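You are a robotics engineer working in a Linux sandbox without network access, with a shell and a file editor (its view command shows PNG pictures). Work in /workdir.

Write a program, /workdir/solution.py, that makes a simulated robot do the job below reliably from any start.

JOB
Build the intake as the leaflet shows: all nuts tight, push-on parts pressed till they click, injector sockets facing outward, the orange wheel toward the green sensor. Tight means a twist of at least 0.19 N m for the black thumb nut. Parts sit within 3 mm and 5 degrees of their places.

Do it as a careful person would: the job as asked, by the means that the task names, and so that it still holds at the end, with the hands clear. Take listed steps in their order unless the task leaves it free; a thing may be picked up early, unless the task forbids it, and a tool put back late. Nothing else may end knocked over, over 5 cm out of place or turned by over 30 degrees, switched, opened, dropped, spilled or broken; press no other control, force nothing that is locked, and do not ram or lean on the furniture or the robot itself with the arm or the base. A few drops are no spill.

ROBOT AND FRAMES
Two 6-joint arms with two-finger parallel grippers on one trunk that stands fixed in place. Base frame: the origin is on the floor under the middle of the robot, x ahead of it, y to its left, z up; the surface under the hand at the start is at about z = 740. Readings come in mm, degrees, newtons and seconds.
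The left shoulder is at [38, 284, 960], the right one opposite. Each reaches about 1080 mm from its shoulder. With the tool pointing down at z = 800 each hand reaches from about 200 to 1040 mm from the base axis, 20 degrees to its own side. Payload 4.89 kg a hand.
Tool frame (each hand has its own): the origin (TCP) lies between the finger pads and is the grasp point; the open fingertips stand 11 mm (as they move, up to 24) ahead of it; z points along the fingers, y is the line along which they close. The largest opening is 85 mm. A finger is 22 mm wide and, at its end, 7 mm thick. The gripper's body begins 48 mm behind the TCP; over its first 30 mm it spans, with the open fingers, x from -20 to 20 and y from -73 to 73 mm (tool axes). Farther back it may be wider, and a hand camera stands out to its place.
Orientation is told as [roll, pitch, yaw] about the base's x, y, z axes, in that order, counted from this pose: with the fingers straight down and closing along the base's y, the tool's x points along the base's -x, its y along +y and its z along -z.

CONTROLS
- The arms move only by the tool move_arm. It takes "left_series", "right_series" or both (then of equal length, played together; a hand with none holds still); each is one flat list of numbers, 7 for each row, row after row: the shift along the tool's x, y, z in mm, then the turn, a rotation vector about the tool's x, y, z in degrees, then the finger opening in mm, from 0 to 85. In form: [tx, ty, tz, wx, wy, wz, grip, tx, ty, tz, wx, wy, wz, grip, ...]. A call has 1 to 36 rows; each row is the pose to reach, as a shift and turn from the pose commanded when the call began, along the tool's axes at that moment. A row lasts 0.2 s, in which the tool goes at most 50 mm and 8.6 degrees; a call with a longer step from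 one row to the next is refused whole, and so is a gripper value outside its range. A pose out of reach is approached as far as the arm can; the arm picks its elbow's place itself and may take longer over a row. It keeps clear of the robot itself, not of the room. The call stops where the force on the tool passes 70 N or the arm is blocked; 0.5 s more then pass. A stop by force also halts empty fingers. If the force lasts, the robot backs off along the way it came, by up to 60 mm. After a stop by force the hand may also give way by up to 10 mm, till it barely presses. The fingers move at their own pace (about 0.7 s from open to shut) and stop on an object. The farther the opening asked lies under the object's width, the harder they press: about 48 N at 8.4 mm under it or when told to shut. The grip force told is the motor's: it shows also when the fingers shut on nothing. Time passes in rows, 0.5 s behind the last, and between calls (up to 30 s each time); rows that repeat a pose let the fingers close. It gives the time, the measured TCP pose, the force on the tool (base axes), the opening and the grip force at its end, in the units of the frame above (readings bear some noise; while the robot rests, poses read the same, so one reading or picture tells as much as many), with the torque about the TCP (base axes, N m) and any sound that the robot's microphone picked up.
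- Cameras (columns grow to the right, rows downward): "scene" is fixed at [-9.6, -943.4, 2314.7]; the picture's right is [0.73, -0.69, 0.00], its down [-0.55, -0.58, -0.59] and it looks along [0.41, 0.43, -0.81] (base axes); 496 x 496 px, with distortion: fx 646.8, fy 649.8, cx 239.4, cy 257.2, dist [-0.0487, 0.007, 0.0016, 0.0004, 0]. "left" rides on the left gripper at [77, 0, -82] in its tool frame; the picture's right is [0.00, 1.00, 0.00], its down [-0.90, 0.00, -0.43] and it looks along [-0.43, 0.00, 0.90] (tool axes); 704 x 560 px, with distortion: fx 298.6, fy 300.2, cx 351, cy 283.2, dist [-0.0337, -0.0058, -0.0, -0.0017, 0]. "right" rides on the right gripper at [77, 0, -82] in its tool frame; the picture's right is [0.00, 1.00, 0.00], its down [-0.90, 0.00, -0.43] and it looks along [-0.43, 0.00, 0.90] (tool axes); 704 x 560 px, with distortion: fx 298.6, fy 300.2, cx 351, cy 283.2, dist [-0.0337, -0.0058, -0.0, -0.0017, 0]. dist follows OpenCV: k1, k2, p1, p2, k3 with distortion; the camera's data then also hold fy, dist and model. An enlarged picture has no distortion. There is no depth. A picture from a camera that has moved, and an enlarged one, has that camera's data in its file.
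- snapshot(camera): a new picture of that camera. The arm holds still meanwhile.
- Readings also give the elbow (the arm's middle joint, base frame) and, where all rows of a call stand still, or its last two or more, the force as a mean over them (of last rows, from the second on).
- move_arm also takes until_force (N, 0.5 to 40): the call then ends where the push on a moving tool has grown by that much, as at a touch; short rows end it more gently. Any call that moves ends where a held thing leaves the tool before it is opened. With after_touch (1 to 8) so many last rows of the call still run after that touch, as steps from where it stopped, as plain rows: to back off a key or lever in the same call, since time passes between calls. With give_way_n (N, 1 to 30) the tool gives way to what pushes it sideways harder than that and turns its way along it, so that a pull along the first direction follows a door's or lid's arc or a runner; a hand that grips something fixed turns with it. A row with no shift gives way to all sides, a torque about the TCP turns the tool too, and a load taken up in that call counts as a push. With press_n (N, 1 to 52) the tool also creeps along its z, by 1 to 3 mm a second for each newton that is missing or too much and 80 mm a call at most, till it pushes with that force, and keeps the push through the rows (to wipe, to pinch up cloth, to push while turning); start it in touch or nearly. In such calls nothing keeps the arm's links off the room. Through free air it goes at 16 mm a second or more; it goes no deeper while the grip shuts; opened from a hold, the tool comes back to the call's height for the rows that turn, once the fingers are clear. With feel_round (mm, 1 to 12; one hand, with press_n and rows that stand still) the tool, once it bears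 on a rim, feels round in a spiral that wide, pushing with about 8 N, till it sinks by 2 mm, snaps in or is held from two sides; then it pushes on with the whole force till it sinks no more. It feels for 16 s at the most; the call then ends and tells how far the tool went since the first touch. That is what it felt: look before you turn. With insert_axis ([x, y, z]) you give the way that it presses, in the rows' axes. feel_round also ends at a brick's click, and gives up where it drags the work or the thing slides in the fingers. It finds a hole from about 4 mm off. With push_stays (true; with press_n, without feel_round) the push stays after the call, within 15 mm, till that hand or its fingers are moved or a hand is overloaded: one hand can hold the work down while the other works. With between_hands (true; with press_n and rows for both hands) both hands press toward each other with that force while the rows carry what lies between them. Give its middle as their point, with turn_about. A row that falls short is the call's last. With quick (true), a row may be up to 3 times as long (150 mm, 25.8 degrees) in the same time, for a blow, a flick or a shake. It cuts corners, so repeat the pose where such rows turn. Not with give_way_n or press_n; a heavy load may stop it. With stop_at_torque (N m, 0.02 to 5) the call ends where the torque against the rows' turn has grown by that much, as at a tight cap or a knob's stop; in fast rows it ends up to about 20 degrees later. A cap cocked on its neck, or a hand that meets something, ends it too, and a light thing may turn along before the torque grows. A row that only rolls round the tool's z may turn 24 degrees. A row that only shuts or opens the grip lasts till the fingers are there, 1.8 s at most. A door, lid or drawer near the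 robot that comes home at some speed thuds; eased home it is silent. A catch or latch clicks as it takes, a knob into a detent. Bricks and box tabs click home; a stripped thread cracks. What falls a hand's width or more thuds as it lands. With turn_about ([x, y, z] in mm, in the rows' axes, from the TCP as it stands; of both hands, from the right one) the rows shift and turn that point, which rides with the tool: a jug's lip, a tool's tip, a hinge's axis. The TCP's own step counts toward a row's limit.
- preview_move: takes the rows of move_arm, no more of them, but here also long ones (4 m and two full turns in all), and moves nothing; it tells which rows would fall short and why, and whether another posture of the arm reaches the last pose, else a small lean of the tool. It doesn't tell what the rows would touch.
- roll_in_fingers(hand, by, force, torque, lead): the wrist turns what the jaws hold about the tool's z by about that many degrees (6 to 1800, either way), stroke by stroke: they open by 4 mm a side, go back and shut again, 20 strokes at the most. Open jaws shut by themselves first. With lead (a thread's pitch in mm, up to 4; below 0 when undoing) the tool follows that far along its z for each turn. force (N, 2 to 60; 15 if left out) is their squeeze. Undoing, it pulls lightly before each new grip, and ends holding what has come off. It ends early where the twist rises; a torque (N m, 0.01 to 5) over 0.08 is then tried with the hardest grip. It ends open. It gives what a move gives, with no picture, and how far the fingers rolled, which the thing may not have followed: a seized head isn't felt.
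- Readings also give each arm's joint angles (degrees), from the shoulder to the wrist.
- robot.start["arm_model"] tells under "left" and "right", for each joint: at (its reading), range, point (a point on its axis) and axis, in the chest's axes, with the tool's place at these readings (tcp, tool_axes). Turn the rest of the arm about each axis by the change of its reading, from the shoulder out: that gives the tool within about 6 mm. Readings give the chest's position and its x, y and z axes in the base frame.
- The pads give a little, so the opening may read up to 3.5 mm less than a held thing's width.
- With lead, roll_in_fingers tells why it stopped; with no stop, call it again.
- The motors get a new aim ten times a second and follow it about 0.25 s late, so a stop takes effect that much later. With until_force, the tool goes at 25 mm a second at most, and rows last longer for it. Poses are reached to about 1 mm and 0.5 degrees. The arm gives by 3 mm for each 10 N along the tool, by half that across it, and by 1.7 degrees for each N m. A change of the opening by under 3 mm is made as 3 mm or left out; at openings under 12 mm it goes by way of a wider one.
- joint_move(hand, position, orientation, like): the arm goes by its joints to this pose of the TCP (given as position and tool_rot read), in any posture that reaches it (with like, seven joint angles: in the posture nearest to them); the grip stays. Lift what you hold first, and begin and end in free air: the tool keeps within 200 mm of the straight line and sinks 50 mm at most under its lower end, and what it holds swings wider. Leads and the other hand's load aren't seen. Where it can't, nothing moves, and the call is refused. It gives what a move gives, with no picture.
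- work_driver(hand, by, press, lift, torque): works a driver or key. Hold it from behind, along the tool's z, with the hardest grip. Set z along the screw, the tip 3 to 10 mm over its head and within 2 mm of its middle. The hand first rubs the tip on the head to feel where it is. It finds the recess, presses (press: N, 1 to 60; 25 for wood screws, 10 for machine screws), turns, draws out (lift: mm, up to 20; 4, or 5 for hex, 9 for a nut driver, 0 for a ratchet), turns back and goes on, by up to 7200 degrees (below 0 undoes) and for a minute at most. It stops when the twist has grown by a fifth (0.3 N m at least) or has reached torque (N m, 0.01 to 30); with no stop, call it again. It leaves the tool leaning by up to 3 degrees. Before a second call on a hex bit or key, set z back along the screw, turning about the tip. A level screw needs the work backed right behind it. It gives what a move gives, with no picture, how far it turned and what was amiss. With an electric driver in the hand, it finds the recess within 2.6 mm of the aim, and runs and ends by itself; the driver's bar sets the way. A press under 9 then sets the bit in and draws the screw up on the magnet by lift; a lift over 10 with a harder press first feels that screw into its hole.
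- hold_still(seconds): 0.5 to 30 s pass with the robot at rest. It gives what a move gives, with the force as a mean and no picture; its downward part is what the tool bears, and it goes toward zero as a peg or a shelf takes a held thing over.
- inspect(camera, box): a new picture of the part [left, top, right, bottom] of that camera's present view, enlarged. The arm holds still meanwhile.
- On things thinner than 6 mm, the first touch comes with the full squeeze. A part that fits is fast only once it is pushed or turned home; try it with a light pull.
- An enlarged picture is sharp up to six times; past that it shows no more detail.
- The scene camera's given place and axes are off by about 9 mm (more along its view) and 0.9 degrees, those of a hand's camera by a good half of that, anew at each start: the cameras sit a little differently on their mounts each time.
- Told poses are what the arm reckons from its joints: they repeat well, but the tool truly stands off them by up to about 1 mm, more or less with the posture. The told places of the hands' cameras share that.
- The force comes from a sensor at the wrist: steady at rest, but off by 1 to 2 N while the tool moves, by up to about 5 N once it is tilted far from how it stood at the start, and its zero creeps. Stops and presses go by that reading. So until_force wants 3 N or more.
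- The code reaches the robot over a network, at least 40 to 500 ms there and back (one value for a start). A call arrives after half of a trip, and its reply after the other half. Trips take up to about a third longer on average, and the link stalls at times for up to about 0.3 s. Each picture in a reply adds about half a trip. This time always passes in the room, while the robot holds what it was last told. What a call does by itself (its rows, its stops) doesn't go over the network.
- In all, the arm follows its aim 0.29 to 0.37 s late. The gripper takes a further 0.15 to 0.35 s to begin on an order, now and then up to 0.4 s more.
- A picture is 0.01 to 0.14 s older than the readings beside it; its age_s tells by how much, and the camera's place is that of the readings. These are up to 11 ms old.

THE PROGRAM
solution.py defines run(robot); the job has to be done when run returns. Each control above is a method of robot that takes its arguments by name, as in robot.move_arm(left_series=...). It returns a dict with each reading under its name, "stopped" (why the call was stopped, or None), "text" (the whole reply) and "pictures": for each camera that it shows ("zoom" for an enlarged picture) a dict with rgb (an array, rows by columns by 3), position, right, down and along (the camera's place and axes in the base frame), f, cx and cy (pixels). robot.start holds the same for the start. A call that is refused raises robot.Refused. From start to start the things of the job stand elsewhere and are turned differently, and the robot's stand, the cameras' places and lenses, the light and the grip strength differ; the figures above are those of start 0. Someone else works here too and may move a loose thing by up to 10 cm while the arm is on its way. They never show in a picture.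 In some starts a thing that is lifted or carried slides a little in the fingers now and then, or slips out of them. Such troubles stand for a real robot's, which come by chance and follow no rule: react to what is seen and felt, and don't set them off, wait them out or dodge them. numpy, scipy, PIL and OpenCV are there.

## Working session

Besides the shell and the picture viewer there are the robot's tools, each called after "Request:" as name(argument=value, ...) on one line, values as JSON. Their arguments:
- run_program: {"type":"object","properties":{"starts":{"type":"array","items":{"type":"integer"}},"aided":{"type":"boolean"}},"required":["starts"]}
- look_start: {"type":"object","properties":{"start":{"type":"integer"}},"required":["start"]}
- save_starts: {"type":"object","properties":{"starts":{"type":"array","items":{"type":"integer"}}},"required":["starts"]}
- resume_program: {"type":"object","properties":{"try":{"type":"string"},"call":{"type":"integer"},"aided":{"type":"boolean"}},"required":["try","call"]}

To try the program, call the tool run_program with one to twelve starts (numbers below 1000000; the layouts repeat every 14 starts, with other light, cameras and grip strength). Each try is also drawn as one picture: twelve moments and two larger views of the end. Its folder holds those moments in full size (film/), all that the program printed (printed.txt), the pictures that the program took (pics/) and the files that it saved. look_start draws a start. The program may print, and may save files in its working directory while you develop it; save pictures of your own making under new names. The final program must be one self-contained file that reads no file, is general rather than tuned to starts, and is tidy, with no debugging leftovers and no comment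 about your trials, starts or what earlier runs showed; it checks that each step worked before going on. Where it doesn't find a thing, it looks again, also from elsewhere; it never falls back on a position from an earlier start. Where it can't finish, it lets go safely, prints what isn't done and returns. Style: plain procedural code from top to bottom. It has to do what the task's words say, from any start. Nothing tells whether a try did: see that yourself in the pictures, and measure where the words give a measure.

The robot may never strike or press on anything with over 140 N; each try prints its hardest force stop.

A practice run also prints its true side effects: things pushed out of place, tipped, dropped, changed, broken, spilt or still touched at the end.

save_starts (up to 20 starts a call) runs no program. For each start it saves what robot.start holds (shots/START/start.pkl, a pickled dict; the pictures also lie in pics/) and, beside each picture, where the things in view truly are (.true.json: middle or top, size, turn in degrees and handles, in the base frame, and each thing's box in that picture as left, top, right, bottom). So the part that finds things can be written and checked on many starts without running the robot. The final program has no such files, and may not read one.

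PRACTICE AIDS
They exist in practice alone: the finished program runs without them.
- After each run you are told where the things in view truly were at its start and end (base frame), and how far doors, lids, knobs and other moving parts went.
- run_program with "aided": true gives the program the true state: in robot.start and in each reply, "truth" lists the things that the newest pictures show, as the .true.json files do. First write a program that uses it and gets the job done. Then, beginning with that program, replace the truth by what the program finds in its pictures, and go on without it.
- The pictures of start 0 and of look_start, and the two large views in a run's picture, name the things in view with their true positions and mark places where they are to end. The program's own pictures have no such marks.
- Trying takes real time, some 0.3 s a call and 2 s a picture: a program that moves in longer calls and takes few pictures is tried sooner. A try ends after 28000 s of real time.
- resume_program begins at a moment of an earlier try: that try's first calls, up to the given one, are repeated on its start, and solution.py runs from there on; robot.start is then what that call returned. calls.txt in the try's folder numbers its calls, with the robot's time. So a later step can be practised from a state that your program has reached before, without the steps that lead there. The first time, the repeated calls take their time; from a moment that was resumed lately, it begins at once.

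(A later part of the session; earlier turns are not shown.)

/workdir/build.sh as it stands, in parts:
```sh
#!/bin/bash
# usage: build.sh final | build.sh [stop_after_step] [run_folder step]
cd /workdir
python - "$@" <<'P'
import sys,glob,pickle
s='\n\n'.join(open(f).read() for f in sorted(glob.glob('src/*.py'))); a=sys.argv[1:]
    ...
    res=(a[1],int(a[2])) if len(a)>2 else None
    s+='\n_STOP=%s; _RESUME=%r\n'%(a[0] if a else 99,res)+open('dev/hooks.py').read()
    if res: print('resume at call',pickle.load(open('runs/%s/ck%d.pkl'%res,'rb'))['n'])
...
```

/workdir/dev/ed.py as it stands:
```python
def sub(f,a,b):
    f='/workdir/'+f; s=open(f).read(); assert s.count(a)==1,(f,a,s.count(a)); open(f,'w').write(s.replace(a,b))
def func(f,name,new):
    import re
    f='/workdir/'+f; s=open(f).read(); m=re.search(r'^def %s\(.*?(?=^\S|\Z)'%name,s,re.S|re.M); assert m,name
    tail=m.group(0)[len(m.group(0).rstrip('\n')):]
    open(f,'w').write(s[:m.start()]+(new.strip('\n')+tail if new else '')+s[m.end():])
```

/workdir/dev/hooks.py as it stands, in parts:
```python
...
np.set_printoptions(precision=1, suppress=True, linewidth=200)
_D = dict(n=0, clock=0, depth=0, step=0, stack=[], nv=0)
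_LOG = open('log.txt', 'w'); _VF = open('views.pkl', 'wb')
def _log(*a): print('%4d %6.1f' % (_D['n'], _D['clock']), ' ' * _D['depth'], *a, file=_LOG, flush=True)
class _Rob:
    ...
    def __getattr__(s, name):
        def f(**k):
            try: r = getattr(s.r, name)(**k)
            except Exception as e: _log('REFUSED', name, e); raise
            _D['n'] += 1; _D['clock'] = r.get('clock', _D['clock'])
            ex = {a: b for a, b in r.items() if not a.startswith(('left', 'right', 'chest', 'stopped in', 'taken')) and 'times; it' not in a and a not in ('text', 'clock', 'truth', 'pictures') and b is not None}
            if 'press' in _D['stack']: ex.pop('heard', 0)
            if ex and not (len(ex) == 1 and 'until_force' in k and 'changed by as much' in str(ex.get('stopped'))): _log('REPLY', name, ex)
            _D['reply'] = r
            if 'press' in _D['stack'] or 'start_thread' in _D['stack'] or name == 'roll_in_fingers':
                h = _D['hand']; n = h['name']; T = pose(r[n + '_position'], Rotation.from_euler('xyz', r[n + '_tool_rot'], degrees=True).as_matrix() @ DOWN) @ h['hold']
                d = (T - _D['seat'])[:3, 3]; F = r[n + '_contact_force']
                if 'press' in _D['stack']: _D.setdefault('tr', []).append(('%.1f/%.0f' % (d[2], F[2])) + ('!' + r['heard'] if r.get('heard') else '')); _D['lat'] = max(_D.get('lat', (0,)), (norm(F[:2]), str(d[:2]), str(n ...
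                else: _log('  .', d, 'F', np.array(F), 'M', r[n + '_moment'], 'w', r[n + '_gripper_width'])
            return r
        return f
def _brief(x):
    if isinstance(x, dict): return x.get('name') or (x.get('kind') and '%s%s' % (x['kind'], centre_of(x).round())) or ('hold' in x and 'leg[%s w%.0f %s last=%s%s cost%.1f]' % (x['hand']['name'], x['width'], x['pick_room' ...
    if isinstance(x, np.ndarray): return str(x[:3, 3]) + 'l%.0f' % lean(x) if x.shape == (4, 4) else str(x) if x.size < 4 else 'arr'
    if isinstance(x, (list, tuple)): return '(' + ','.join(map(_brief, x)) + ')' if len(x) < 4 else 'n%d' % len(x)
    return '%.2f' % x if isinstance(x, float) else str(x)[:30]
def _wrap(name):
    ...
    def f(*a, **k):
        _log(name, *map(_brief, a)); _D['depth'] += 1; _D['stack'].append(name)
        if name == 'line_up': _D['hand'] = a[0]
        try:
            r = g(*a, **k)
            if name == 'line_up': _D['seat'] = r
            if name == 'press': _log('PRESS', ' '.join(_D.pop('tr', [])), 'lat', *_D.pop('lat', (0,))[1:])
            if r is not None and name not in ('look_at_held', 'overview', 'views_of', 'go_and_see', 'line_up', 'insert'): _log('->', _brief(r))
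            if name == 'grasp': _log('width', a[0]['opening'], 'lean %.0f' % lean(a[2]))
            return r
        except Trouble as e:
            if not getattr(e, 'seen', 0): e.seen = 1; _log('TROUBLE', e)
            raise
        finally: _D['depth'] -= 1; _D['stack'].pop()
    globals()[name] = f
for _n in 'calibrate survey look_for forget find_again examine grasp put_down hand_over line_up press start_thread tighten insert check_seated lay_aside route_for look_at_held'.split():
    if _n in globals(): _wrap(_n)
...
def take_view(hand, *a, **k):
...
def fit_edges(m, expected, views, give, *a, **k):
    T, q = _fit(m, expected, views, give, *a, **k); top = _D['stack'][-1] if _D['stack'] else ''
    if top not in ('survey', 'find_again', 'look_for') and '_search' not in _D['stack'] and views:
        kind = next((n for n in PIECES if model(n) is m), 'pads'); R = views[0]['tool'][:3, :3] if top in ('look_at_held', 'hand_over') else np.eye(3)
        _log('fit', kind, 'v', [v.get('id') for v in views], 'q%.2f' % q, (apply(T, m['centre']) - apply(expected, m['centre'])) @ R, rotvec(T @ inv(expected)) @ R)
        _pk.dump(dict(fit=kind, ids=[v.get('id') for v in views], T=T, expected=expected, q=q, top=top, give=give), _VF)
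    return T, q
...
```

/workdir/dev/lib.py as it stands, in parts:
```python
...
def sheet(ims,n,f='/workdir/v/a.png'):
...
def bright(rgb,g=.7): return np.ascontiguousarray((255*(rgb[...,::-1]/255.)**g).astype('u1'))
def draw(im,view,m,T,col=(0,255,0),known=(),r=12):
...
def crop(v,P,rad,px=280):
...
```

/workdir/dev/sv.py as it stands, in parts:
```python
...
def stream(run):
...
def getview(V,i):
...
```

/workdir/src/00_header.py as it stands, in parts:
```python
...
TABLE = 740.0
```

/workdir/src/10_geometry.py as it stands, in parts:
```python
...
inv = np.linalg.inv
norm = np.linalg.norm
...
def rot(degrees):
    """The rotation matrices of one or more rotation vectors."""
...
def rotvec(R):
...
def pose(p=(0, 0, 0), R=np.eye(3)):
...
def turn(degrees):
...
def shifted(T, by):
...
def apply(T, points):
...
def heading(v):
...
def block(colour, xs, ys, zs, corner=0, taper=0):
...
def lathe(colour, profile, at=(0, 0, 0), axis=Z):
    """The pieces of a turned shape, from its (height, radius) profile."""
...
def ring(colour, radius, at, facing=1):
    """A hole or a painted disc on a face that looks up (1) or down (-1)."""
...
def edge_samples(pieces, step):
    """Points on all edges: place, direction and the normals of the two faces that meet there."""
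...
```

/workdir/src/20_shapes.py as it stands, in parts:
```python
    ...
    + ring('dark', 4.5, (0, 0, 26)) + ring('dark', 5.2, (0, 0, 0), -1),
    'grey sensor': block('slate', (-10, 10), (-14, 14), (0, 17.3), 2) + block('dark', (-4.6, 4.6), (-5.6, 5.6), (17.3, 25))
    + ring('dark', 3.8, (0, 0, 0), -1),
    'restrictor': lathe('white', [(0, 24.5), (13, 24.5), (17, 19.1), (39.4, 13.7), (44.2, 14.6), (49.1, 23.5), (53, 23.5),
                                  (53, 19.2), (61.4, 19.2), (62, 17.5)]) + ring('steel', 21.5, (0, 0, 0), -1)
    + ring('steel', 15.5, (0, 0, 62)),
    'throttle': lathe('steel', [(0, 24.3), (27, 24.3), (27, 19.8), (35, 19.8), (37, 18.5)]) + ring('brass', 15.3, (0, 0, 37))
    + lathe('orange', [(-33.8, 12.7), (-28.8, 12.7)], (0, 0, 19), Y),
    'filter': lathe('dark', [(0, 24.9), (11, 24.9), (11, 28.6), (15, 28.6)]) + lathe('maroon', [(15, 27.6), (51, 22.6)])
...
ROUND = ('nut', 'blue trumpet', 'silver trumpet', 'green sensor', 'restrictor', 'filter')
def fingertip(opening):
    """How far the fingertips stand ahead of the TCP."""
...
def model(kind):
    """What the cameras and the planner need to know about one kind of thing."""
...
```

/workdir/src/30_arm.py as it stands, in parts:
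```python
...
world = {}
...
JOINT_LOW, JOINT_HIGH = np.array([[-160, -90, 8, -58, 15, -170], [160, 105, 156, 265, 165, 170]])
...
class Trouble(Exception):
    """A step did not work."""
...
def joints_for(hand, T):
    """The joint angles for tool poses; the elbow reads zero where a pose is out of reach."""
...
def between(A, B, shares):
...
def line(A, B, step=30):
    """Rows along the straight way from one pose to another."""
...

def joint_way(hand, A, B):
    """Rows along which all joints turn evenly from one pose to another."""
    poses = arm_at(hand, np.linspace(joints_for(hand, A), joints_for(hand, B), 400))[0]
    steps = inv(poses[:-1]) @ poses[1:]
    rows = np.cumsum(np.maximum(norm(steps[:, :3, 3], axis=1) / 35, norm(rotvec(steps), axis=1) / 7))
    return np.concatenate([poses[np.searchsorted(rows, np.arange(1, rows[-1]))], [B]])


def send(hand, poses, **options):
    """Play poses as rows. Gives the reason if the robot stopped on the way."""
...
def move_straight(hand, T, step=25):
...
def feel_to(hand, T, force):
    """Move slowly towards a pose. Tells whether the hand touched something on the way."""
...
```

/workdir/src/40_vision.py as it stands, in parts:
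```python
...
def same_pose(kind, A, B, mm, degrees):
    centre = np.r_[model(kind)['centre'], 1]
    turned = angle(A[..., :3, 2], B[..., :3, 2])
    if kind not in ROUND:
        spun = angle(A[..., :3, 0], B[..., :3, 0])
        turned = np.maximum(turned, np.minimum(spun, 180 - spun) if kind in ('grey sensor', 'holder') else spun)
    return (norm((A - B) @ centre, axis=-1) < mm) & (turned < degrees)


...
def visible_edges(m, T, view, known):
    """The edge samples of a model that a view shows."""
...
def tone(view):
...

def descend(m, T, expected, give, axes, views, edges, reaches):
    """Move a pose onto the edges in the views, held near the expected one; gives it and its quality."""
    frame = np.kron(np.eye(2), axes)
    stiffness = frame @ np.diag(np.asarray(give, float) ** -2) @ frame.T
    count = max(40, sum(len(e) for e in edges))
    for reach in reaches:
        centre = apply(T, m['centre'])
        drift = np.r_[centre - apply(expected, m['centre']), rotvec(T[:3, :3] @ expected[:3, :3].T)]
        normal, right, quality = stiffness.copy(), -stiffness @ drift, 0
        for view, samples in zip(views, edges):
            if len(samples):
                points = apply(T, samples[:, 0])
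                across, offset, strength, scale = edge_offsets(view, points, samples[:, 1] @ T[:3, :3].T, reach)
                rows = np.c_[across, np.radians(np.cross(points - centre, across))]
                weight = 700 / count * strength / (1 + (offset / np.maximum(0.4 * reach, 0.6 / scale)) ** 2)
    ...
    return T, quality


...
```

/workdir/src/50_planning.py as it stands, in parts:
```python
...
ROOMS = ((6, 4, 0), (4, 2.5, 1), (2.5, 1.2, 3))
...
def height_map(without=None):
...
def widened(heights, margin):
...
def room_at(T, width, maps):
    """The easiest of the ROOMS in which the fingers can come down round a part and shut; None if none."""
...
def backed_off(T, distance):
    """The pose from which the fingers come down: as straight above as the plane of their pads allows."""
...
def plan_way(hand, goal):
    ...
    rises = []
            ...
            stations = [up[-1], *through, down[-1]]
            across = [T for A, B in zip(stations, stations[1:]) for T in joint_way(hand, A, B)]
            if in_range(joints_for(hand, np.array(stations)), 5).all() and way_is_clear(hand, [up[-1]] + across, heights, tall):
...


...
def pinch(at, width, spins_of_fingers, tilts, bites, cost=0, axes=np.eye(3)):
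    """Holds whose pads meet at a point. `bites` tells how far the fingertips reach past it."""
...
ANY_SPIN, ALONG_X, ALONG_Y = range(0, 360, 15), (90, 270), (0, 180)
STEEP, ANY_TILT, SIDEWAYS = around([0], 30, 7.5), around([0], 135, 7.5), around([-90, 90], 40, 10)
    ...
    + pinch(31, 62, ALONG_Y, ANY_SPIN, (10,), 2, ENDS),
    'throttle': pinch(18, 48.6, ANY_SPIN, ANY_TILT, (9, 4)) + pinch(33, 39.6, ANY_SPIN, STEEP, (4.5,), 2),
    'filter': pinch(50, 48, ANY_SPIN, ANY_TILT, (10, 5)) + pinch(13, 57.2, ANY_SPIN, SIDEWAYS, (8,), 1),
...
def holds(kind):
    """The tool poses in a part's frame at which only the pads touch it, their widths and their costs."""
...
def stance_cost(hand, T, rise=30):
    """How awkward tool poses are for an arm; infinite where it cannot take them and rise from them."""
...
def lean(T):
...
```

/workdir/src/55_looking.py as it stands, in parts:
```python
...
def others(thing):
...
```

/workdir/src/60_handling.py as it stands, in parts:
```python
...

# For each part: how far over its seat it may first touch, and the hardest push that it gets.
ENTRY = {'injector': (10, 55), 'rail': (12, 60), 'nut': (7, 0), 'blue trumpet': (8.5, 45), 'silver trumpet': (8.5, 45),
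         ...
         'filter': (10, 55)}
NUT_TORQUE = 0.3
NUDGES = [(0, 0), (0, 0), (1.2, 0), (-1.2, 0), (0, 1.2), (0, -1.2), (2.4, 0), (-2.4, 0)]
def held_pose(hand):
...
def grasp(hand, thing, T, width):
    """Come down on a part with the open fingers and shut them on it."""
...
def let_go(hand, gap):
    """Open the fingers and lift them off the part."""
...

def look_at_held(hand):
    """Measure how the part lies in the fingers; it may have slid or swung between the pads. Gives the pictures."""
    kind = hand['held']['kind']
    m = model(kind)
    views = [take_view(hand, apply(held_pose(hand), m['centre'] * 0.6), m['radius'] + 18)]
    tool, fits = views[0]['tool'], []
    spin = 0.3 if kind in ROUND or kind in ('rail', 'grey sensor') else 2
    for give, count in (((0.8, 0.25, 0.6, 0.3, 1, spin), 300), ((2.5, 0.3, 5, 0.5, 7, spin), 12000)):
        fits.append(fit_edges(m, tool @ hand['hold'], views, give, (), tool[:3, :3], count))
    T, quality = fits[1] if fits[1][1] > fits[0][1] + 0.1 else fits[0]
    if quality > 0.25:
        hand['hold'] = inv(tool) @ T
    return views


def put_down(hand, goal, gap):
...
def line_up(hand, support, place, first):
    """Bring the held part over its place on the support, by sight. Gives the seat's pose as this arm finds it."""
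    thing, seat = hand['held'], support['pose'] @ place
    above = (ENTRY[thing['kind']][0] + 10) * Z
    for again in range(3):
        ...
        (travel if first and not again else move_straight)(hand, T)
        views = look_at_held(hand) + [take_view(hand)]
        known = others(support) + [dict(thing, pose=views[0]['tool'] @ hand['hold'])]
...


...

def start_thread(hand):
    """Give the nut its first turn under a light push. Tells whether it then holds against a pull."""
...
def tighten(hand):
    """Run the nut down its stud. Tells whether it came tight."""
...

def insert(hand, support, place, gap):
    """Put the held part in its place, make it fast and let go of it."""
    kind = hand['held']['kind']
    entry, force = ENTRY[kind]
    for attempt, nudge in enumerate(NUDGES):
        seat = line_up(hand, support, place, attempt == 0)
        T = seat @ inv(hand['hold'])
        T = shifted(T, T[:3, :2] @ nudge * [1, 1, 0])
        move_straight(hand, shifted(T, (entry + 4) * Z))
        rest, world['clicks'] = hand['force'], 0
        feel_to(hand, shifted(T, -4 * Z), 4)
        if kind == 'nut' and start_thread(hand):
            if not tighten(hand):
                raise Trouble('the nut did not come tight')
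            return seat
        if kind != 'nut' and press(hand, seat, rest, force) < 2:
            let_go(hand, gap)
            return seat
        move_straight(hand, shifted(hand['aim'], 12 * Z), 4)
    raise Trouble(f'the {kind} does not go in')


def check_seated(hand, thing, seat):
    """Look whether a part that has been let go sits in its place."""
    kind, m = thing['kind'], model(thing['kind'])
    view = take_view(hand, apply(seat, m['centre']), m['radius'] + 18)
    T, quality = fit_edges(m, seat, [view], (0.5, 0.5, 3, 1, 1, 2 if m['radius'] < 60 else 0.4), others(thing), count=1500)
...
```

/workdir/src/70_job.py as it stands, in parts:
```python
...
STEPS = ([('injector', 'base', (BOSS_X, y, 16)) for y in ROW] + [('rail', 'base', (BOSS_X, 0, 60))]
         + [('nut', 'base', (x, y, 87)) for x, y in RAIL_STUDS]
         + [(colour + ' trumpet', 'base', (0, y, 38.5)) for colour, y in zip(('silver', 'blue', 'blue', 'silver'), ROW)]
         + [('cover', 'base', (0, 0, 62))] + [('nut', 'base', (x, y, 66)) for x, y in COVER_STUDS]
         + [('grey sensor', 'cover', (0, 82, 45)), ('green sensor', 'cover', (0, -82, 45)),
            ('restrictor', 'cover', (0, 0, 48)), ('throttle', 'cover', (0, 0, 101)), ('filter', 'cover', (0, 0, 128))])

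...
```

```bash
cd /workdir && cat > /tmp/t2.py <<'P'
import sys; __name__='x'
exec(open('/workdir/dev/sv.py').read())
V,F=stream('015_start20'); ims=[]
for kind,n in (('restrictor',4),('throttle',2)):
    fs={}
    for f in F:
        if f['fit']==kind: fs.setdefault(f['ids'][0],f)
    print(kind,[(i,f['top'],round(f['q'],2)) for i,f in fs.items()])
    for i in (list(fs)[:4] if n==4 else list(fs)[:2]):
        v=getview(V,i); f=fs[i]; T=f['T']; m=model(kind)
        w=crop(v,apply(T,m['centre']),m['radius']*1.15,520); im=bright(w['rgb'],.8); draw(im,w,m,T,r=12); ims.append(im)
sheet(ims,3)
P
python /tmp/t2.py
```

```text
restrictor [(529, 'examine', np.float64(0.44)), (539, 'look_at_held', np.float64(0.59)), (547, 'examine', np.float64(0.6)), (553, 'look_at_held', np.float64(0.63)), (564, 'check_seated', np.float64(0.64))]
throttle [(568, 'examine', np.float64(0.52)), (582, 'look_at_held', np.float64(0.7)), (585, 'look_at_held', np.float64(0.71)), (598, 'check_seated', np.float64(0.7))]
```

View /workdir/v/a.png

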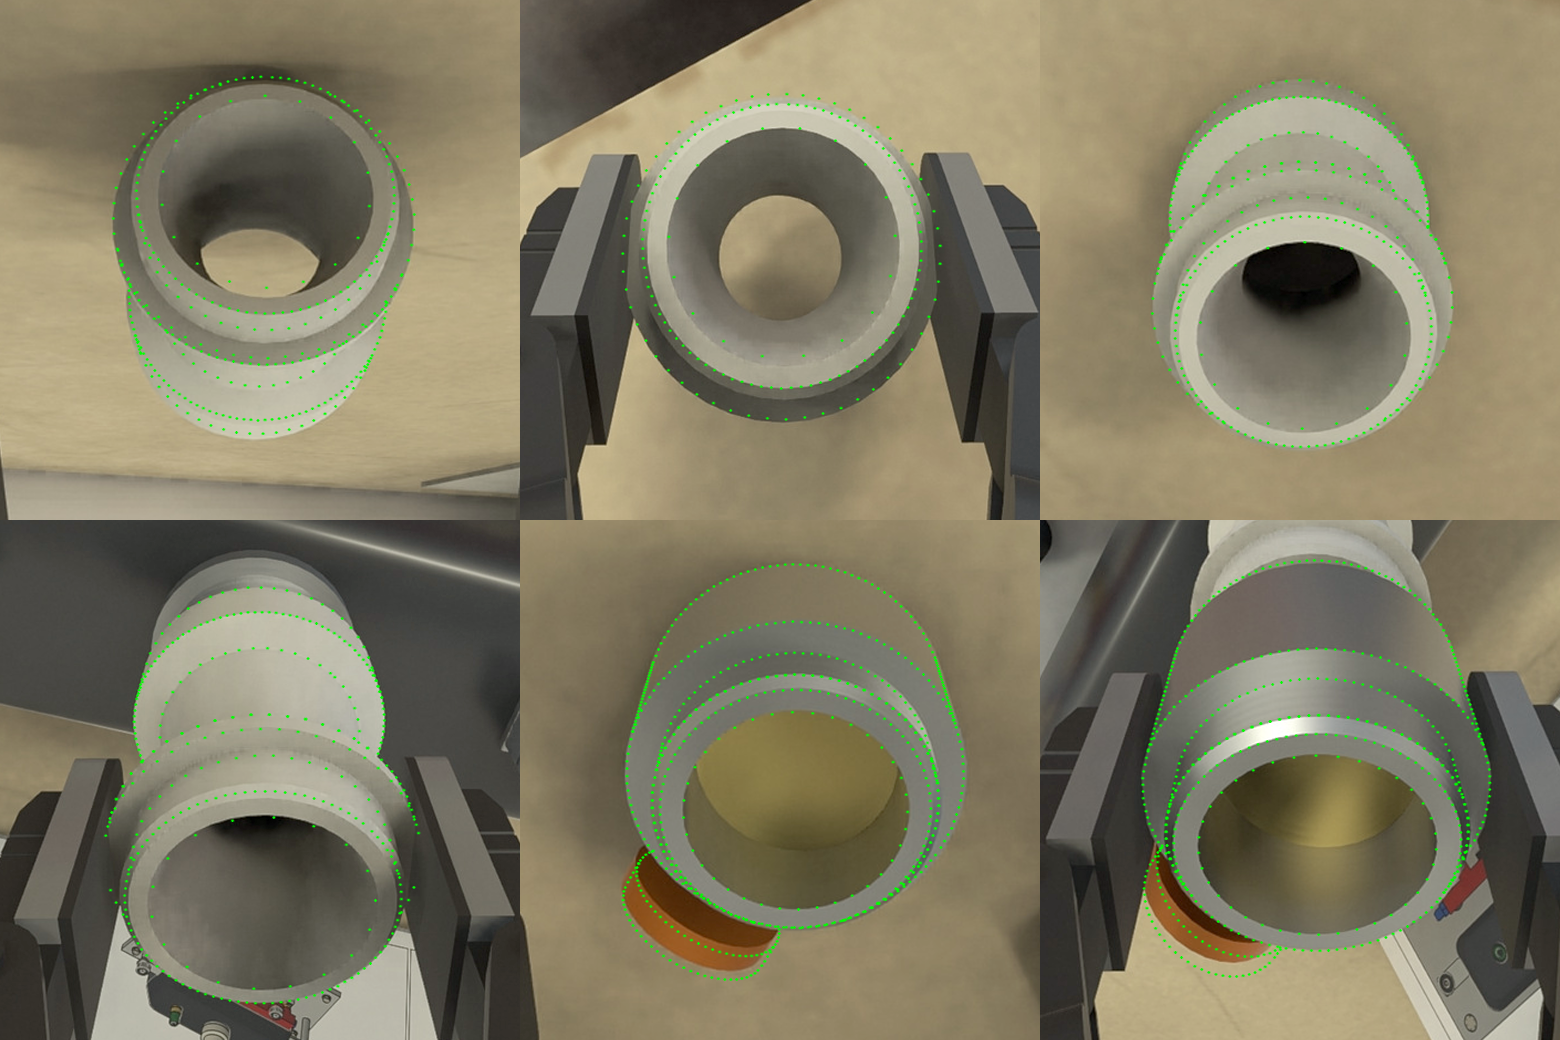

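```bash
cd /workdir && cat > dev/tune.py <<'P'
import sys; __name__='x'
exec(open('/workdir/dev/sv.py').read())
def data(kind,runs):
    out=[]
    for r in runs:
        V,F=stream(r); fs={}
        for f in F:
            if f['fit']==kind: fs.setdefault(f['ids'][0],f)
        for i,f in fs.items():
            if f['q']>.42 and f['top'] in('examine','look_at_held','check_seated'):
                v=getview(V,i); tone(v); v['rgb']=v['rgb'][...,:0]; out.append([v,f['expected'] if f['top']!='examine' else f['T'],f['top']])
    return out
def mk(pieces,kind):
    m=model(kind); solids=[p for p in pieces if 'rings' in p]
    return dict(solids=solids,centre=m['centre'],edges=edge_samples(pieces,1.2),corners=np.vstack([r for p in solids for r in p['rings']]))
def score(make,p,kind,D,update=False):
    m=mk(make(p),kind); tot=0
    for d in D:
        v,T,top=d[:3]; T0=d[3] if len(d)>3 else T; ax=np.eye(3)
        if top=='examine': T=shifted(T,(TABLE-apply(T,m['corners'])[:,2].min())*Z); give=(1,1,.15,.3,.3,3)
        elif top=='check_seated': give=(.3,.3,.3,.2,.2,2)
        else: give=(.4,.2,.4,.2,.6,2); ax=v['tool'][:3,:3]
        e=[visible_edges(m,T0,v,())]; T1,q=descend(m,T0,T,give,ax,[v],e,(1.5,1,.7) if update else (.8,))
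        drift=(apply(T1,m['centre'])-apply(T,m['centre']))@ax/give[:3]; tot+=q-.004*(drift**2).sum()
        if update: d[3:]=[T1]
    return tot/len(D)
def tune(make,p,kind,runs):
    D=data(kind,runs); p=dict(p); print(kind,len(D),score(make,p,kind,D,True))
    for step in (.8,.4,.2):
        for k in p:
            best=score(make,p,kind,D)
            for sg in (1,-1):
                moved=False
                while True:
                    s=score(make,dict(p,**{k:p[k]+sg*step}),kind,D)
                    if s<best+.0005: break
                    best=s; p[k]+=sg*step; moved=True
                if moved: break
        print('%.3f'%score(make,p,kind,D,True),{k:round(x,1) for k,x in p.items()},flush=True)
runs=['015_start17','015_start18','015_start19','015_start20']
if sys.argv[1]=='grey':
    tune(lambda p: block('slate',(-p['a'],p['a']),(-p['b'],p['b']),(0,p['s']),p['c'])+block('slate',(-p['a2'],p['a2']),(-p['b2'],p['b2']),(p['s'],p['h1']),p['c'])+block('slate',(-p['a2'],p['a2']),(-p['b2'],p['b2']),(p['h1'],p['h']),p['c'],p['t'])+block('dark',(-p['u'],p['u']),(-p['w'],p['w']),(p['h'],p['top']),1),
      dict(a=10,b=14,s=10,c=2.5,a2=10,b2=14,h1=16,h=17.6,t=1.2,u=4.8,w=5.8,top=25),'grey sensor',runs)
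if sys.argv[1]=='res':
    tune(lambda p: lathe('white',[(0,p['r0']),(p['z1'],p['r0']),(p['z2'],p['r2']),(39.4,13.7),(44.2,14.6),(p['z5'],p['r5']),(p['z6'],p['r5']),(p['z6'],p['r7']),(p['z8'],p['r7']),(p['top'],p['r9'])])+ring('steel',21.5,(0,0,0),-1)+ring('steel',p['hole'],(0,0,p['top'])),
      dict(r0=24.5,z1=13,z2=17,r2=19.1,z5=49.1,r5=23.5,z6=53,r7=19.6,z8=61.4,top=63,r9=18.2,hole=15.1),'restrictor',runs)
if sys.argv[1]=='thr':
    tune(lambda p: lathe('steel',[(0,p['r0']),(p['z1'],p['r0']),(p['z1'],p['r1']),(p['z2'],p['r1']),(p['top'],p['r2'])])+ring('brass',p['hole'],(0,0,p['top']))+lathe('orange',[(-p['y0'],p['rw']),(-p['y1'],p['rw'])],(0,0,p['zw']),Y),
      dict(r0=24.3,z1=27,r1=19.8,z2=35,top=37,r2=18.5,hole=15.3,y0=33.4,y1=28.4,rw=12,zw=18),'throttle',runs)
P
(OMP_NUM_THREADS=1 python dev/tune.py grey > /tmp/o1 2>&1; OMP_NUM_THREADS=1 python dev/tune.py thr > /tmp/o3 2>&1) & OMP_NUM_THREADS=1 python dev/tune.py res > /tmp/o2 2>&1; wait; cat /tmp/o1 /tmp/o2 /tmp/o3
```

```text
grey sensor 25 0.6683955630208022
0.715 {'a': 10, 'b': 14, 's': 10, 'c': 1.7, 'a2': 10, 'b2': 14, 'h1': 16, 'h': 16.8, 't': 1.2, 'u': 4.8, 'w': 5.8, 'top': 25}
0.738 {'a': 10, 'b': 14, 's': 10, 'c': 1.7, 'a2': 10, 'b2': 14, 'h1': 16, 'h': 16.8, 't': 1.2, 'u': 4.4, 'w': 5.8, 'top': 25}
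0.757 {'a': 10, 'b': 14, 's': 10, 'c': 1.7, 'a2': 10, 'b2': 14, 'h1': 16, 'h': 16.8, 't': 1.2, 'u': 4.4, 'w': 6.0, 'top': 25}
restrictor 22 0.5629765692450269
0.621 {'r0': 24.5, 'z1': 13, 'z2': 17.8, 'r2': 19.1, 'z5': 49.1, 'r5': 23.5, 'z6': 52.2, 'r7': 19.6, 'z8': 61.4, 'top': 62.2, 'r9': 16.6, 'hole': 15.9}
0.634 {'r0': 24.5, 'z1': 13.4, 'z2': 17.8, 'r2': 19.1, 'z5': 49.1, 'r5': 23.5, 'z6': 52.2, 'r7': 19.6, 'z8': 61.4, 'top': 62.2, 'r9': 16.6, 'hole': 15.9}
0.717 {'r0': 24.5, 'z1': 13.4, 'z2': 17.6, 'r2': 19.1, 'z5': 49.1, 'r5': 23.3, 'z6': 52.2, 'r7': 19.8, 'z8': 61.0, 'top': 62.2, 'r9': 16.6, 'hole': 15.7}
throttle 12 0.6506254574128081
0.713 {'r0': 24.3, 'z1': 27, 'r1': 19.8, 'z2': 35, 'top': 37, 'r2': 18.5, 'hole': 15.3, 'y0': 34.2, 'y1': 28.4, 'rw': 12, 'zw': 17.2}
0.752 {'r0': 24.3, 'z1': 27, 'r1': 19.8, 'z2': 35, 'top': 36.6, 'r2': 18.5, 'hole': 15.3, 'y0': 34.2, 'y1': 28.4, 'rw': 12, 'zw': 17.2}
0.765 {'r0': 24.3, 'z1': 27, 'r1': 19.8, 'z2': 35, 'top': 36.4, 'r2': 18.5, 'hole': 15.3, 'y0': 34.2, 'y1': 28.6, 'rw': 12, 'zw': 17.0}
```

```bash
cd /workdir && sed -i 's/dict(r0=24.5,z1=13,z2=17,r2=19.1,z5=49.1,r5=23.5,z6=53,r7=19.6,z8=61.4,top=63,r9=18.2,hole=15.1)/dict(r0=24.5,z1=13.4,z2=17.6,r2=19.1,z5=49,r5=23.3,z6=52,r7=19.8,z8=60.5,top=62,r9=18.3,hole=15.2)/; s/dict(r0=24.3,z1=27,r1=19.8,z2=35,top=37,r2=18.5,hole=15.3,y0=33.4,y1=28.4,rw=12,zw=18)/dict(r0=24.3,z1=26,r1=19.8,z2=34.5,top=36,r2=18.4,hole=15.2,y0=34,y1=28.6,rw=12,zw=17)/; s/for step in (.8,.4,.2)/for step in (.3,.2)/' dev/tune.py && (OMP_NUM_THREADS=1 python dev/tune.py thr > /tmp/o3 2>&1) & cd /workdir; sleep 1; OMP_NUM_THREADS=1 python dev/tune.py res > /tmp/o2 2>&1; wait; cat /tmp/o2 /tmp/o3; grep -h "throttle\|filter" shots/*/pics/*.true.json | head -3
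```

```text
restrictor 22 0.6587336630407284
0.695 {'r0': 24.5, 'z1': 13.4, 'z2': 17.6, 'r2': 19.1, 'z5': 49, 'r5': 23.3, 'z6': 52.3, 'r7': 19.8, 'z8': 60.5, 'top': 62, 'r9': 18.6, 'hole': 15.8}
0.717 {'r0': 24.5, 'z1': 13.4, 'z2': 17.4, 'r2': 19.1, 'z5': 49.2, 'r5': 23.3, 'z6': 52.3, 'r7': 20.0, 'z8': 60.5, 'top': 62, 'r9': 18.6, 'hole': 15.8}
throttle 12 0.6829088751992307
0.742 {'r0': 24.3, 'z1': 26.3, 'r1': 19.8, 'z2': 34.5, 'top': 36, 'r2': 18.4, 'hole': 15.2, 'y0': 34, 'y1': 28.6, 'rw': 12, 'zw': 16.7}
0.756 {'r0': 24.3, 'z1': 26.3, 'r1': 19.8, 'z2': 34.5, 'top': 36, 'r2': 18.4, 'hole': 15.2, 'y0': 34.2, 'y1': 28.6, 'rw': 12.2, 'zw': 16.5}
```

```bash
cd /workdir && python - <<'P'
import sys; sys.path.insert(0,'dev')
from ed import *
sub('src/20_shapes.py',"""    'grey sensor': block('slate', (-10, 10), (-14, 14), (0, 17.3), 2) + block('dark', (-4.6, 4.6), (-5.6, 5.6), (17.3, 25))
    + ring('dark', 3.8, (0, 0, 0), -1),""","""    'grey sensor': block('slate', (-10, 10), (-14, 14), (0, 10), 1.7) + block('slate', (-10, 10), (-14, 14), (10, 16), 1.7)
    + block('slate', (-10, 10), (-14, 14), (16, 16.8), 1.7, 1.2) + block('dark', (-4.4, 4.4), (-6, 6), (16.8, 25), 1)
    + ring('dark', 3.8, (0, 0, 0), -1),""")
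sub('src/20_shapes.py',"""[(0, 24.5), (13, 24.5), (17, 19.1), (39.4, 13.7), (44.2, 14.6), (49.1, 23.5), (53, 23.5),
                                  (53, 19.2), (61.4, 19.2), (62, 17.5)]) + ring('steel', 21.5, (0, 0, 0), -1)
    + ring('steel', 15.5, (0, 0, 62)),""","""[(0, 24.5), (13.4, 24.5), (17.4, 19.1), (39.4, 13.7), (44.2, 14.6), (49.2, 23.3), (52.3, 23.3),
                                  (52.3, 20), (60.5, 20), (62, 18.6)]) + ring('steel', 21.5, (0, 0, 0), -1)
    + ring('steel', 15.8, (0, 0, 62)),""")
sub('src/20_shapes.py',"""[(0, 24.3), (27, 24.3), (27, 19.8), (35, 19.8), (37, 18.5)]) + ring('brass', 15.3, (0, 0, 37))
    + lathe('orange', [(-33.8, 12.7), (-28.8, 12.7)], (0, 0, 19), Y),""","""[(0, 24.3), (26.3, 24.3), (26.3, 19.8), (34.7, 19.8), (36.2, 18.4)])
    + ring('brass', 15.2, (0, 0, 36.2)) + lathe('orange', [(-34.2, 12), (-28.6, 12)], (0, 0, 16.8), Y),""")
sub('src/70_job.py',"(0, 0, 101)), ('filter', 'cover', (0, 0, 128))","(0, 0, 100.3)), ('filter', 'cover', (0, 0, 126.6))")
sub('src/50_planning.py',"pinch(18, 48.6, ANY_SPIN, ANY_TILT, (9, 4)) + pinch(33, 39.6,","pinch(17, 48.6, ANY_SPIN, ANY_TILT, (9, 4)) + pinch(32, 39.6,")
s=open('src/60_handling.py').read()
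a=s.index('# For each part: how far'); b=s.index('NUT_TORQUE =')
s=s[:a]+'''# The push-on parts: the height of their top, and the opening at which the fingertips bear on it.
PUSH_ON = {'injector': (52, 0), 'grey sensor': (25, 0), 'green sensor': (26, 0), 'restrictor': (62, 30),
           'throttle': (36.2, 30), 'filter': (54, 24)}
# Parts may touch from this height over their seats on, and are jammed if they stay higher than that.
ENTRY, JAMMED = 12, 3.3
'''+s[b:]
open('src/60_handling.py','w').write(s)
func('src/60_handling.py','look_at_held','''
def look_at_held(hand):
    """Measure how the part lies in the fingers; it may have slid or swung between the pads. Gives the picture."""
    kind = hand['held']['kind']
    m = model(kind)
    view = take_view(hand, apply(held_pose(hand), m['centre'] * 0.6), m['radius'] + 18)
    pivoted = dict(m, centre=apply(inv(hand['hold']), (fingertip(hand['width']) - 5) * Z))
    spin = 7 if kind in ('injector', 'throttle') else 0.3
    fits = [fit_edges(pivoted, view['tool'] @ hand['hold'], [view], give, (), view['tool'][:3, :3], count)
            for give, count in (((0.6, 0.25, 0.6, 0.3, 1, spin), 1500), ((1.5, 0.3, 5, 0.5, 7, spin), 15000))]
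    T, quality = fits[1] if fits[1][1] > fits[0][1] + 0.1 else fits[0]
    if quality > 0.25:
        hand['hold'] = inv(view['tool']) @ T
    return view
''')
sub('src/60_handling.py',"above = (ENTRY[thing['kind']][0] + 10) * Z","above = (ENTRY + 7) * Z")
sub('src/60_handling.py',"views = look_at_held(hand) + [take_view(hand)]","views = [look_at_held(hand), take_view(hand)]")
func('src/60_handling.py','press','''
def press(hand, home, force):
    """Push the tool down to `home`, yielding sideways, till it clicks, jams, slides or bears the force."""
    move_straight(hand, shifted(home, (ENTRY + 2) * Z))
    rest, world['clicks'] = hand['force'], 0
    feel_to(hand, shifted(home, -2 * Z), 4)
    for _ in range(40):
        push, height = hand['force'] - rest, (hand['tool'] - home)[2, 3]
        if world['clicks'] or height < -2.5 or push[2] > (force if height < JAMMED else min(force, 22)):
            break
        step = np.r_[np.clip(0.13 * push[:2], -1, 1), -2.5 if push[2] < 20 else -1.6]
        if send(hand, [shifted(hand['aim'], step)] * 2):
            break
    send(hand, line(hand['aim'], shifted(hand['tool'], -0.5 * Z), 6))


def press_on_top(hand, thing, seat):
    """Press a part that the fingers could not push home with the fingertips from above."""
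    height, opening = PUSH_ON[thing['kind']]
    poses = seat @ pinch(height, opening, ANY_SPIN, (0, -7.5, 7.5, -15, 15), (0,))[0][0]
    cost = stance_cost(hand, poses) + lean(poses) / 3 + norm(rotvec(inv(hand['aim']) @ poses), axis=1) / 30
    maps = [widened(height_map(thing), room[1]) for room in ROOMS]
    for i in np.argsort(cost):
        if cost[i] < np.inf and room_at(poses[i], opening, maps):
            move_straight(hand, shifted(poses[i], 25 * Z) if (hand['aim'] - poses[i])[2, 3] > 10 else shifted(hand['aim'], 25 * Z))
            set_grip(hand, opening)
            press(hand, poses[i], 60)
            move_straight(hand, shifted(hand['aim'], 22 * Z), 12)
            set_grip(hand, hand['width'] + 10)
            return
''')
func('src/60_handling.py','start_thread','''
def start_thread(hand, home):
    """Set the nut on its stud and give it a first turn under a light push. Tells whether it then holds."""
    move_straight(hand, shifted(home, ENTRY * Z))
    feel_to(hand, shifted(home, -2 * Z), 4)
    room = min(170, JOINT_HIGH[5] - 5 + hand['side'] * joints_for(hand, hand['aim'])[5])
    nut = pose((hand['aim'] @ hand['hold'])[:3, 3])
    send(hand, [nut @ pose(-(1.5 + a / 360) * Z, rot(-a * Z)) @ inv(nut) @ hand['aim'] for a in np.linspace(0, room, 23)])
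    turned = hand['aim']
    caught = feel_to(hand, shifted(turned, 7 * Z), 7)
    if caught:
        send(hand, line(hand['aim'], shifted(turned, 1.5 * Z)))
    return caught
''')
func('src/60_handling.py','insert','''
def insert(hand, support, place, gap):
    """Put the held part in its place, make it fast and let go of it. Gives the seat's pose."""
    thing = hand['held']
    kind = thing['kind']
    for attempt, nudge in enumerate(NUDGES):
        seat = line_up(hand, support, place, attempt == 0)
        home = seat @ inv(hand['hold'])
        home = shifted(home, home[:3, :2] @ nudge * [1, 1, 0])
        if kind == 'nut':
            if start_thread(hand, home):
                if not tighten(hand):
                    raise Trouble('the nut did not come tight')
                return seat
        else:
            press(hand, home, 42 if kind in PUSH_ON else 14)
            if kind in PUSH_ON and not world['clicks']:
                look_at_held(hand)
            if world['clicks'] or (held_pose(hand) - seat)[2, 3] < JAMMED:
                let_go(hand, gap)
                if kind in PUSH_ON and not world['clicks']:
                    press_on_top(hand, thing, seat)
                return seat
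        move_straight(hand, shifted(hand['aim'], 12 * Z), 4)
    raise Trouble(f'the {kind} does not go in')
''')
func('src/60_handling.py','check_seated','''
def check_seated(hand, thing, seat, gap):
    """Look whether a part that has been let go sits in its place; turn it if it faces the wrong way."""
    kind, m = thing['kind'], model(thing['kind'])
    turnable = kind in PUSH_ON and kind not in ROUND
    for tries in range(4):
        view = take_view(hand, apply(seat, m['centre']), m['radius'] + 18)
        T, quality = fit_edges(m, seat, [view], (0.5, 0.5, 3, 1, 1, 8 if turnable else 0.4), others(thing), count=4000)
        thing['pose'], twist = T, heading((inv(seat) @ T)[:3, 0])
        if quality < 0.35 or not same_pose(kind, T @ turn(-twist * Z), seat, 2.8, 4):
            raise Trouble(f'the {kind} does not sit right')
        if not turnable or abs(twist) < 2.5 or tries == 3:
            break
        straight = seat @ inv(hand['hold'])
        twisted = seat @ turn(twist * Z) @ inv(hand['hold'])
        move_straight(hand, backed_off(twisted, 25))
        grasp(hand, thing, twisted, hand['width'] + 0.5)
        send(hand, between(twisted, straight, np.linspace(0.2, 1 + 0.2 * tries, 5)))
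        let_go(hand, gap)
    thing.update(pose=shifted(T, (seat - T)[2, 3] * Z) if kind == 'cover' else seat, loose=False)
''')
sub('src/70_job.py',"check_seated(hand, thing, seat)","check_seated(hand, thing, seat, leg['room'][0])")
sub('src/50_planning.py',"across = [T for A, B in zip(stations, stations[1:]) for T in joint_way(hand, A, B)]","across = [T for A, B in zip(stations, stations[1:]) for T in joint_way(hand, A, B, 20 if hand['held'] else 35)]")
sub('src/30_arm.py',"def joint_way(hand, A, B):","def joint_way(hand, A, B, step):")
sub('src/30_arm.py',"axis=1) / 35, norm","axis=1) / step, norm")
# hooks
sub('dev/hooks.py',"def _log(*a):","def _log(*a):")
sub('dev/hooks.py',"            _D['reply'] = r\n","            _D['reply'] = r\n            if _D['clock'] > _LIMIT: raise SystemError('time')\n")
sub('dev/hooks.py',"            if name == 'grasp': _log('width', a[0]['opening'], 'lean %.0f' % lean(a[2]))\n","")
sub('dev/hooks.py',"def _brief(x):","""_grip = set_grip
def set_grip(hand, o):
    _grip(hand, o)
    if 'grasp' in _D['stack']: _log('grip', o, '->', hand['opening'], 'force', _D['reply'][hand['name'] + '_grip_force'])
def _brief(x):""")
sub('dev/hooks.py',"d = (T - _D['seat'])[:3, 3]; F","d = (T - _D['seat'])[:3, 3] if 'press' not in _D['stack'] else np.array(r[n + '_position']) - _D['home'][:3, 3]; F")
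sub('dev/hooks.py',"        if name == 'line_up': _D['hand'] = a[0]\n","        if name == 'line_up': _D['hand'] = a[0]\n        if name == 'press': _D['home'] = a[1]\n")
sub('dev/hooks.py',"line_up press start_thread","line_up press press_on_top start_thread")
sub('dev/hooks.py',"if model(n) is m)","if model(n)['edges'] is m['edges'])")
sub('dev/hooks.py',"_D = dict(n=0,","_LIMIT = 3000\n_D = dict(n=0,")
sub('build.sh',"+open('dev/hooks.py').read()","+open('dev/hooks.py').read()+(open(os.environ['X']).read() if os.environ.get('X') else '')")
sub('build.sh',"import sys,glob,pickle","import sys,glob,pickle,os")
P
cat > dev/x1.py <<'P'
# experiment: no nuts; top presses on rail/trumpet/cover; a twisted injector; weak held press
_keepsteps=[0,1,2,3,4,7,11,14,15,16,17,18]
STEPS[:]=[STEPS[i] for i in _keepsteps]
_ins=insert
def insert(hand,support,place,gap):
    kind=hand['held']['kind']; thing=hand['held']
    if kind in('injector','throttle') and _D['step'] in (1,10):
        return _ins(hand,support,place@turn(9*Z),gap)@turn(-9*Z)
    seat=_ins(hand,support,place,gap)
    if kind in('rail','silver trumpet','cover'):
        PUSH_ON[kind]={'rail':(27,0),'silver trumpet':(36,40),'cover':(58,30)}[kind]; press_on_top(hand,thing,seat); del PUSH_ON[kind]
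    return seat
_pr=press
def press(hand,home,force):
    return _pr(hand,home,8 if force==42 and _D['step'] in (2,7,8,9,11) and world['robot'].start['left_position'][0]!=0 and _WEAK else force)
_su=set_up
def set_up(r):
    global _WEAK
    _su(r); _WEAK=True
P
X=dev/x1.py ./build.sh 99
```

```text
1829 lines
```

Request:
run_program(starts=[32,23])

```text
start 32: the program ran to its end; ended at 1691 s after 930 calls; force stops 4, the hardest at 79 N; side effects: none; picture: runs/016_start32/film.png
truly, at the start (base frame, mm): red fuel rail middle [665.0, 239.0, 754.0], turned 180.0 degrees; carbon plenum cover middle [546.0, -20.0, 769.0], turned -90.0 degrees; short silver trumpet middle [850.0, -310.0, 758.0], turned 95.0 degrees; long blue trumpet middle [844.0, -95.0, 767.0], turned -133.0 degrees; long blue trumpet middle [815.0, -430.0, 767.0], turned -79.0 degrees; short silver trumpet middle [588.0, -426.0, 758.0], turned 172.0 degrees; fuel injector middle [464.0, 291.0, 748.0], turned -66.0 degrees; fuel injector middle [564.0, 490.0, 748.0], turned 125.0 degrees; fuel injector middle [842.0, 459.0, 748.0], turned -105.0 degrees; fuel injector middle [902.0, 274.0, 748.0], turned -133.0 degrees; black thumb nut middle [512.0, 227.0, 747.0], turned -7.0 degrees; black thumb nut middle [687.0, 182.0, 747.0], turned 176.0 degrees; black thumb nut middle [550.0, 318.0, 747.0], turned -110.0 degrees; black thumb nut middle [718.0, 427.0, 747.0], turned 19.0 degrees; grey pressure sensor middle [609.0, -270.0, 750.0], turned 26.0 degrees; green temperature sensor middle [611.0, -319.0, 749.0], turned -155.0 degrees
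truly, at the end (base frame, mm): red fuel rail middle [666.0, -28.0, 813.0], turned -90.0 degrees; carbon plenum cover middle [510.0, -236.0, 778.0], turned 0.0 degrees; short silver trumpet middle [761.0, 78.0, 824.0], turned 152.0 degrees; long blue trumpet middle [844.0, -95.0, 767.0], turned -133.0 degrees; long blue trumpet middle [815.0, -430.0, 767.0], turned -79.0 degrees; short silver trumpet middle [758.0, 75.0, 796.0], turned -106.0 degrees; fuel injector middle [675.0, 11.0, 782.0], turned -80.0 degrees; fuel injector middle [675.0, 76.0, 782.0], turned -90.0 degrees; fuel injector middle [675.0, -52.0, 782.0], turned -89.0 degrees; fuel injector middle [675.0, -116.0, 782.0], turned -89.0 degrees; black thumb nut middle [512.0, 227.0, 747.0], turned -7.0 degrees; black thumb nut middle [687.0, 182.0, 747.0], turned 176.0 degrees; black thumb nut middle [550.0, 318.0, 747.0], turned -110.0 degrees; black thumb nut middle [718.0, 427.0, 747.0], turned 19.0 degrees; grey pressure sensor middle [613.0, -274.0, 750.0], turned 27.0 degrees; green temperature sensor middle [611.0, -319.0, 749.0], turned -155.0 degrees
Trouble: the right arm did not get through: stopped in row 1 (right hand): the held thing left the tool; the commanded pose is now the measured one
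Trouble: the silver trumpet is not where it seemed to be
Trouble: the right arm did not get through: None
Trouble: the right arm did not get through: None
Trouble: the left arm did not get through: stopped in row 2 (left hand): the force on the tool passed its limit at 70 N (the readings are from after the stop); the commanded pose is now the measured one
Trouble: the left arm did not get through: stopped in row 2 (left hand): the force on the tool passed its limit at 79 N (the readings are from after the stop); the commanded pose is now the measured one
Trouble: the cover does not go in
Trouble: the cover is not where it seemed to be
Trouble: no cover is to be seen
Trouble: no cover is to be seen
Trouble: no cover is to be seen
Trouble: no cover is to be seen
Trouble: no cover is to be seen
Trouble: no cover is to be seen
FAILED ('cover', 'base', (0, 0, 62))
solution.py", line 1807, in run
    try: _run(rob)
         ~~~~^^^^^
  File "solution.py", line 1704, in run
    while left_to_do and keep_trying(do_step, *left_to_do[0]):
                         ~~~~~~~~~~~^^^^^^^^^^^^^^^^^^^^^^^^^
  File "solution.py", line 1796, in keep_trying
    ok = _keep(action, *a)
  File "solution.py", line 1672, in keep_trying
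    action(*arguments)
    ~~~~~~^^^^^^^^^^^^
  File "solution.py", line 1793, in do_step
    return _do(*a)
  File "solution.py", line 1659, in do_step
    seats = support['pose'] @ pose(at) @ spins(15 if kind in ROUND else 180 if kind == 'grey sensor' else 360)
            ~~~~~~~^^^^^^^^
TypeError: 'NoneType' object is not subscriptable

start 23: the program ran to its end; ended at 2869 s after 1361 calls; force stops 1, the hardest at 71 N; side effects: in restrictor on the floor; picture: runs/016_start23/film.png
truly, at the start (base frame, mm): red fuel rail middle [1012.0, 448.0, 754.0], turned 61.0 degrees; carbon plenum cover middle [662.0, -3.0, 769.0], turned -92.0 degrees; short silver trumpet middle [870.0, -354.0, 758.0], turned 85.0 degrees; long blue trumpet middle [925.0, -171.0, 767.0], turned -55.0 degrees; long blue trumpet middle [806.0, -257.0, 767.0], turned 75.0 degrees; short silver trumpet middle [960.0, -386.0, 758.0], turned -4.0 degrees; fuel injector middle [575.0, 293.0, 748.0], turned 42.0 degrees; fuel injector middle [733.0, 503.0, 748.0], turned -159.0 degrees; fuel injector middle [791.0, 235.0, 750.0], turned 33.0 degrees; fuel injector middle [626.0, 528.0, 748.0], turned -23.0 degrees; black thumb nut middle [699.0, 413.0, 747.0], turned -97.0 degrees; black thumb nut middle [799.0, 294.0, 747.0], turned 96.0 degrees; black thumb nut middle [725.0, 272.0, 747.0], turned -167.0 degrees; black thumb nut middle [853.0, 446.0, 747.0], turned 111.0 degrees; grey pressure sensor middle [761.0, -503.0, 750.0], turned -100.0 degrees; green temperature sensor middle [583.0, -233.0, 749.0], turned 57.0 degrees
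truly, at the end (base frame, mm): 
Trouble: the right arm did not get through: stopped in row 3 (right hand): the held thing left the tool; the commanded pose is now the measured one
Trouble: the silver trumpet is not where it seemed to be
Trouble: the right arm did not get through: stopped in row 3 (right hand): the held thing left the tool; the commanded pose is now the measured one
Trouble: the silver trumpet cannot be taken from where it lies
Trouble: the silver trumpet cannot be taken from where it lies
Trouble: the silver trumpet cannot be taken from where it lies
Trouble: the silver trumpet cannot be taken from where it lies
Trouble: the silver trumpet cannot be taken from where it lies
FAILED ('silver trumpet', 'base', (0, 96, 38.5))
Trouble: the restrictor is gone
Trouble: no restrictor is to be seen
Trouble: the restrictor is not where it seemed to be
Trouble: no restrictor is to be seen
Trouble: the restrictor is not where it seemed to be
Trouble: the restrictor is not where it seemed to be
Trouble: the restrictor is not where it seemed to be
Trouble: the restrictor is not where it seemed to be
FAILED ('restrictor', 'cover', (0, 0, 48))
Trouble: the throttle does not sit right
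Trouble: the throttle is not where it seemed to be
Trouble: the throttle is not where it seemed to be
Trouble: the throttle is gone
Trouble: the throttle is gone
Trouble: the throttle is gone
Trouble: no throttle is to be seen
Trouble: the throttle is gone
FAILED ('throttle', 'cover', (0, 0, 100.3))
Trouble: the fingers missed the filter
Trouble: the fingers missed the filter
Trouble: the fingers missed the filter
Trouble: the fingers missed the filter
Trouble: the fingers missed the filter
Trouble: the fingers missed the filter
Trouble: the fingers missed the filter
Trouble: the fingers missed the filter
FAILED ('filter', 'cover', (0, 0, 126.6))
The intake is built.
```

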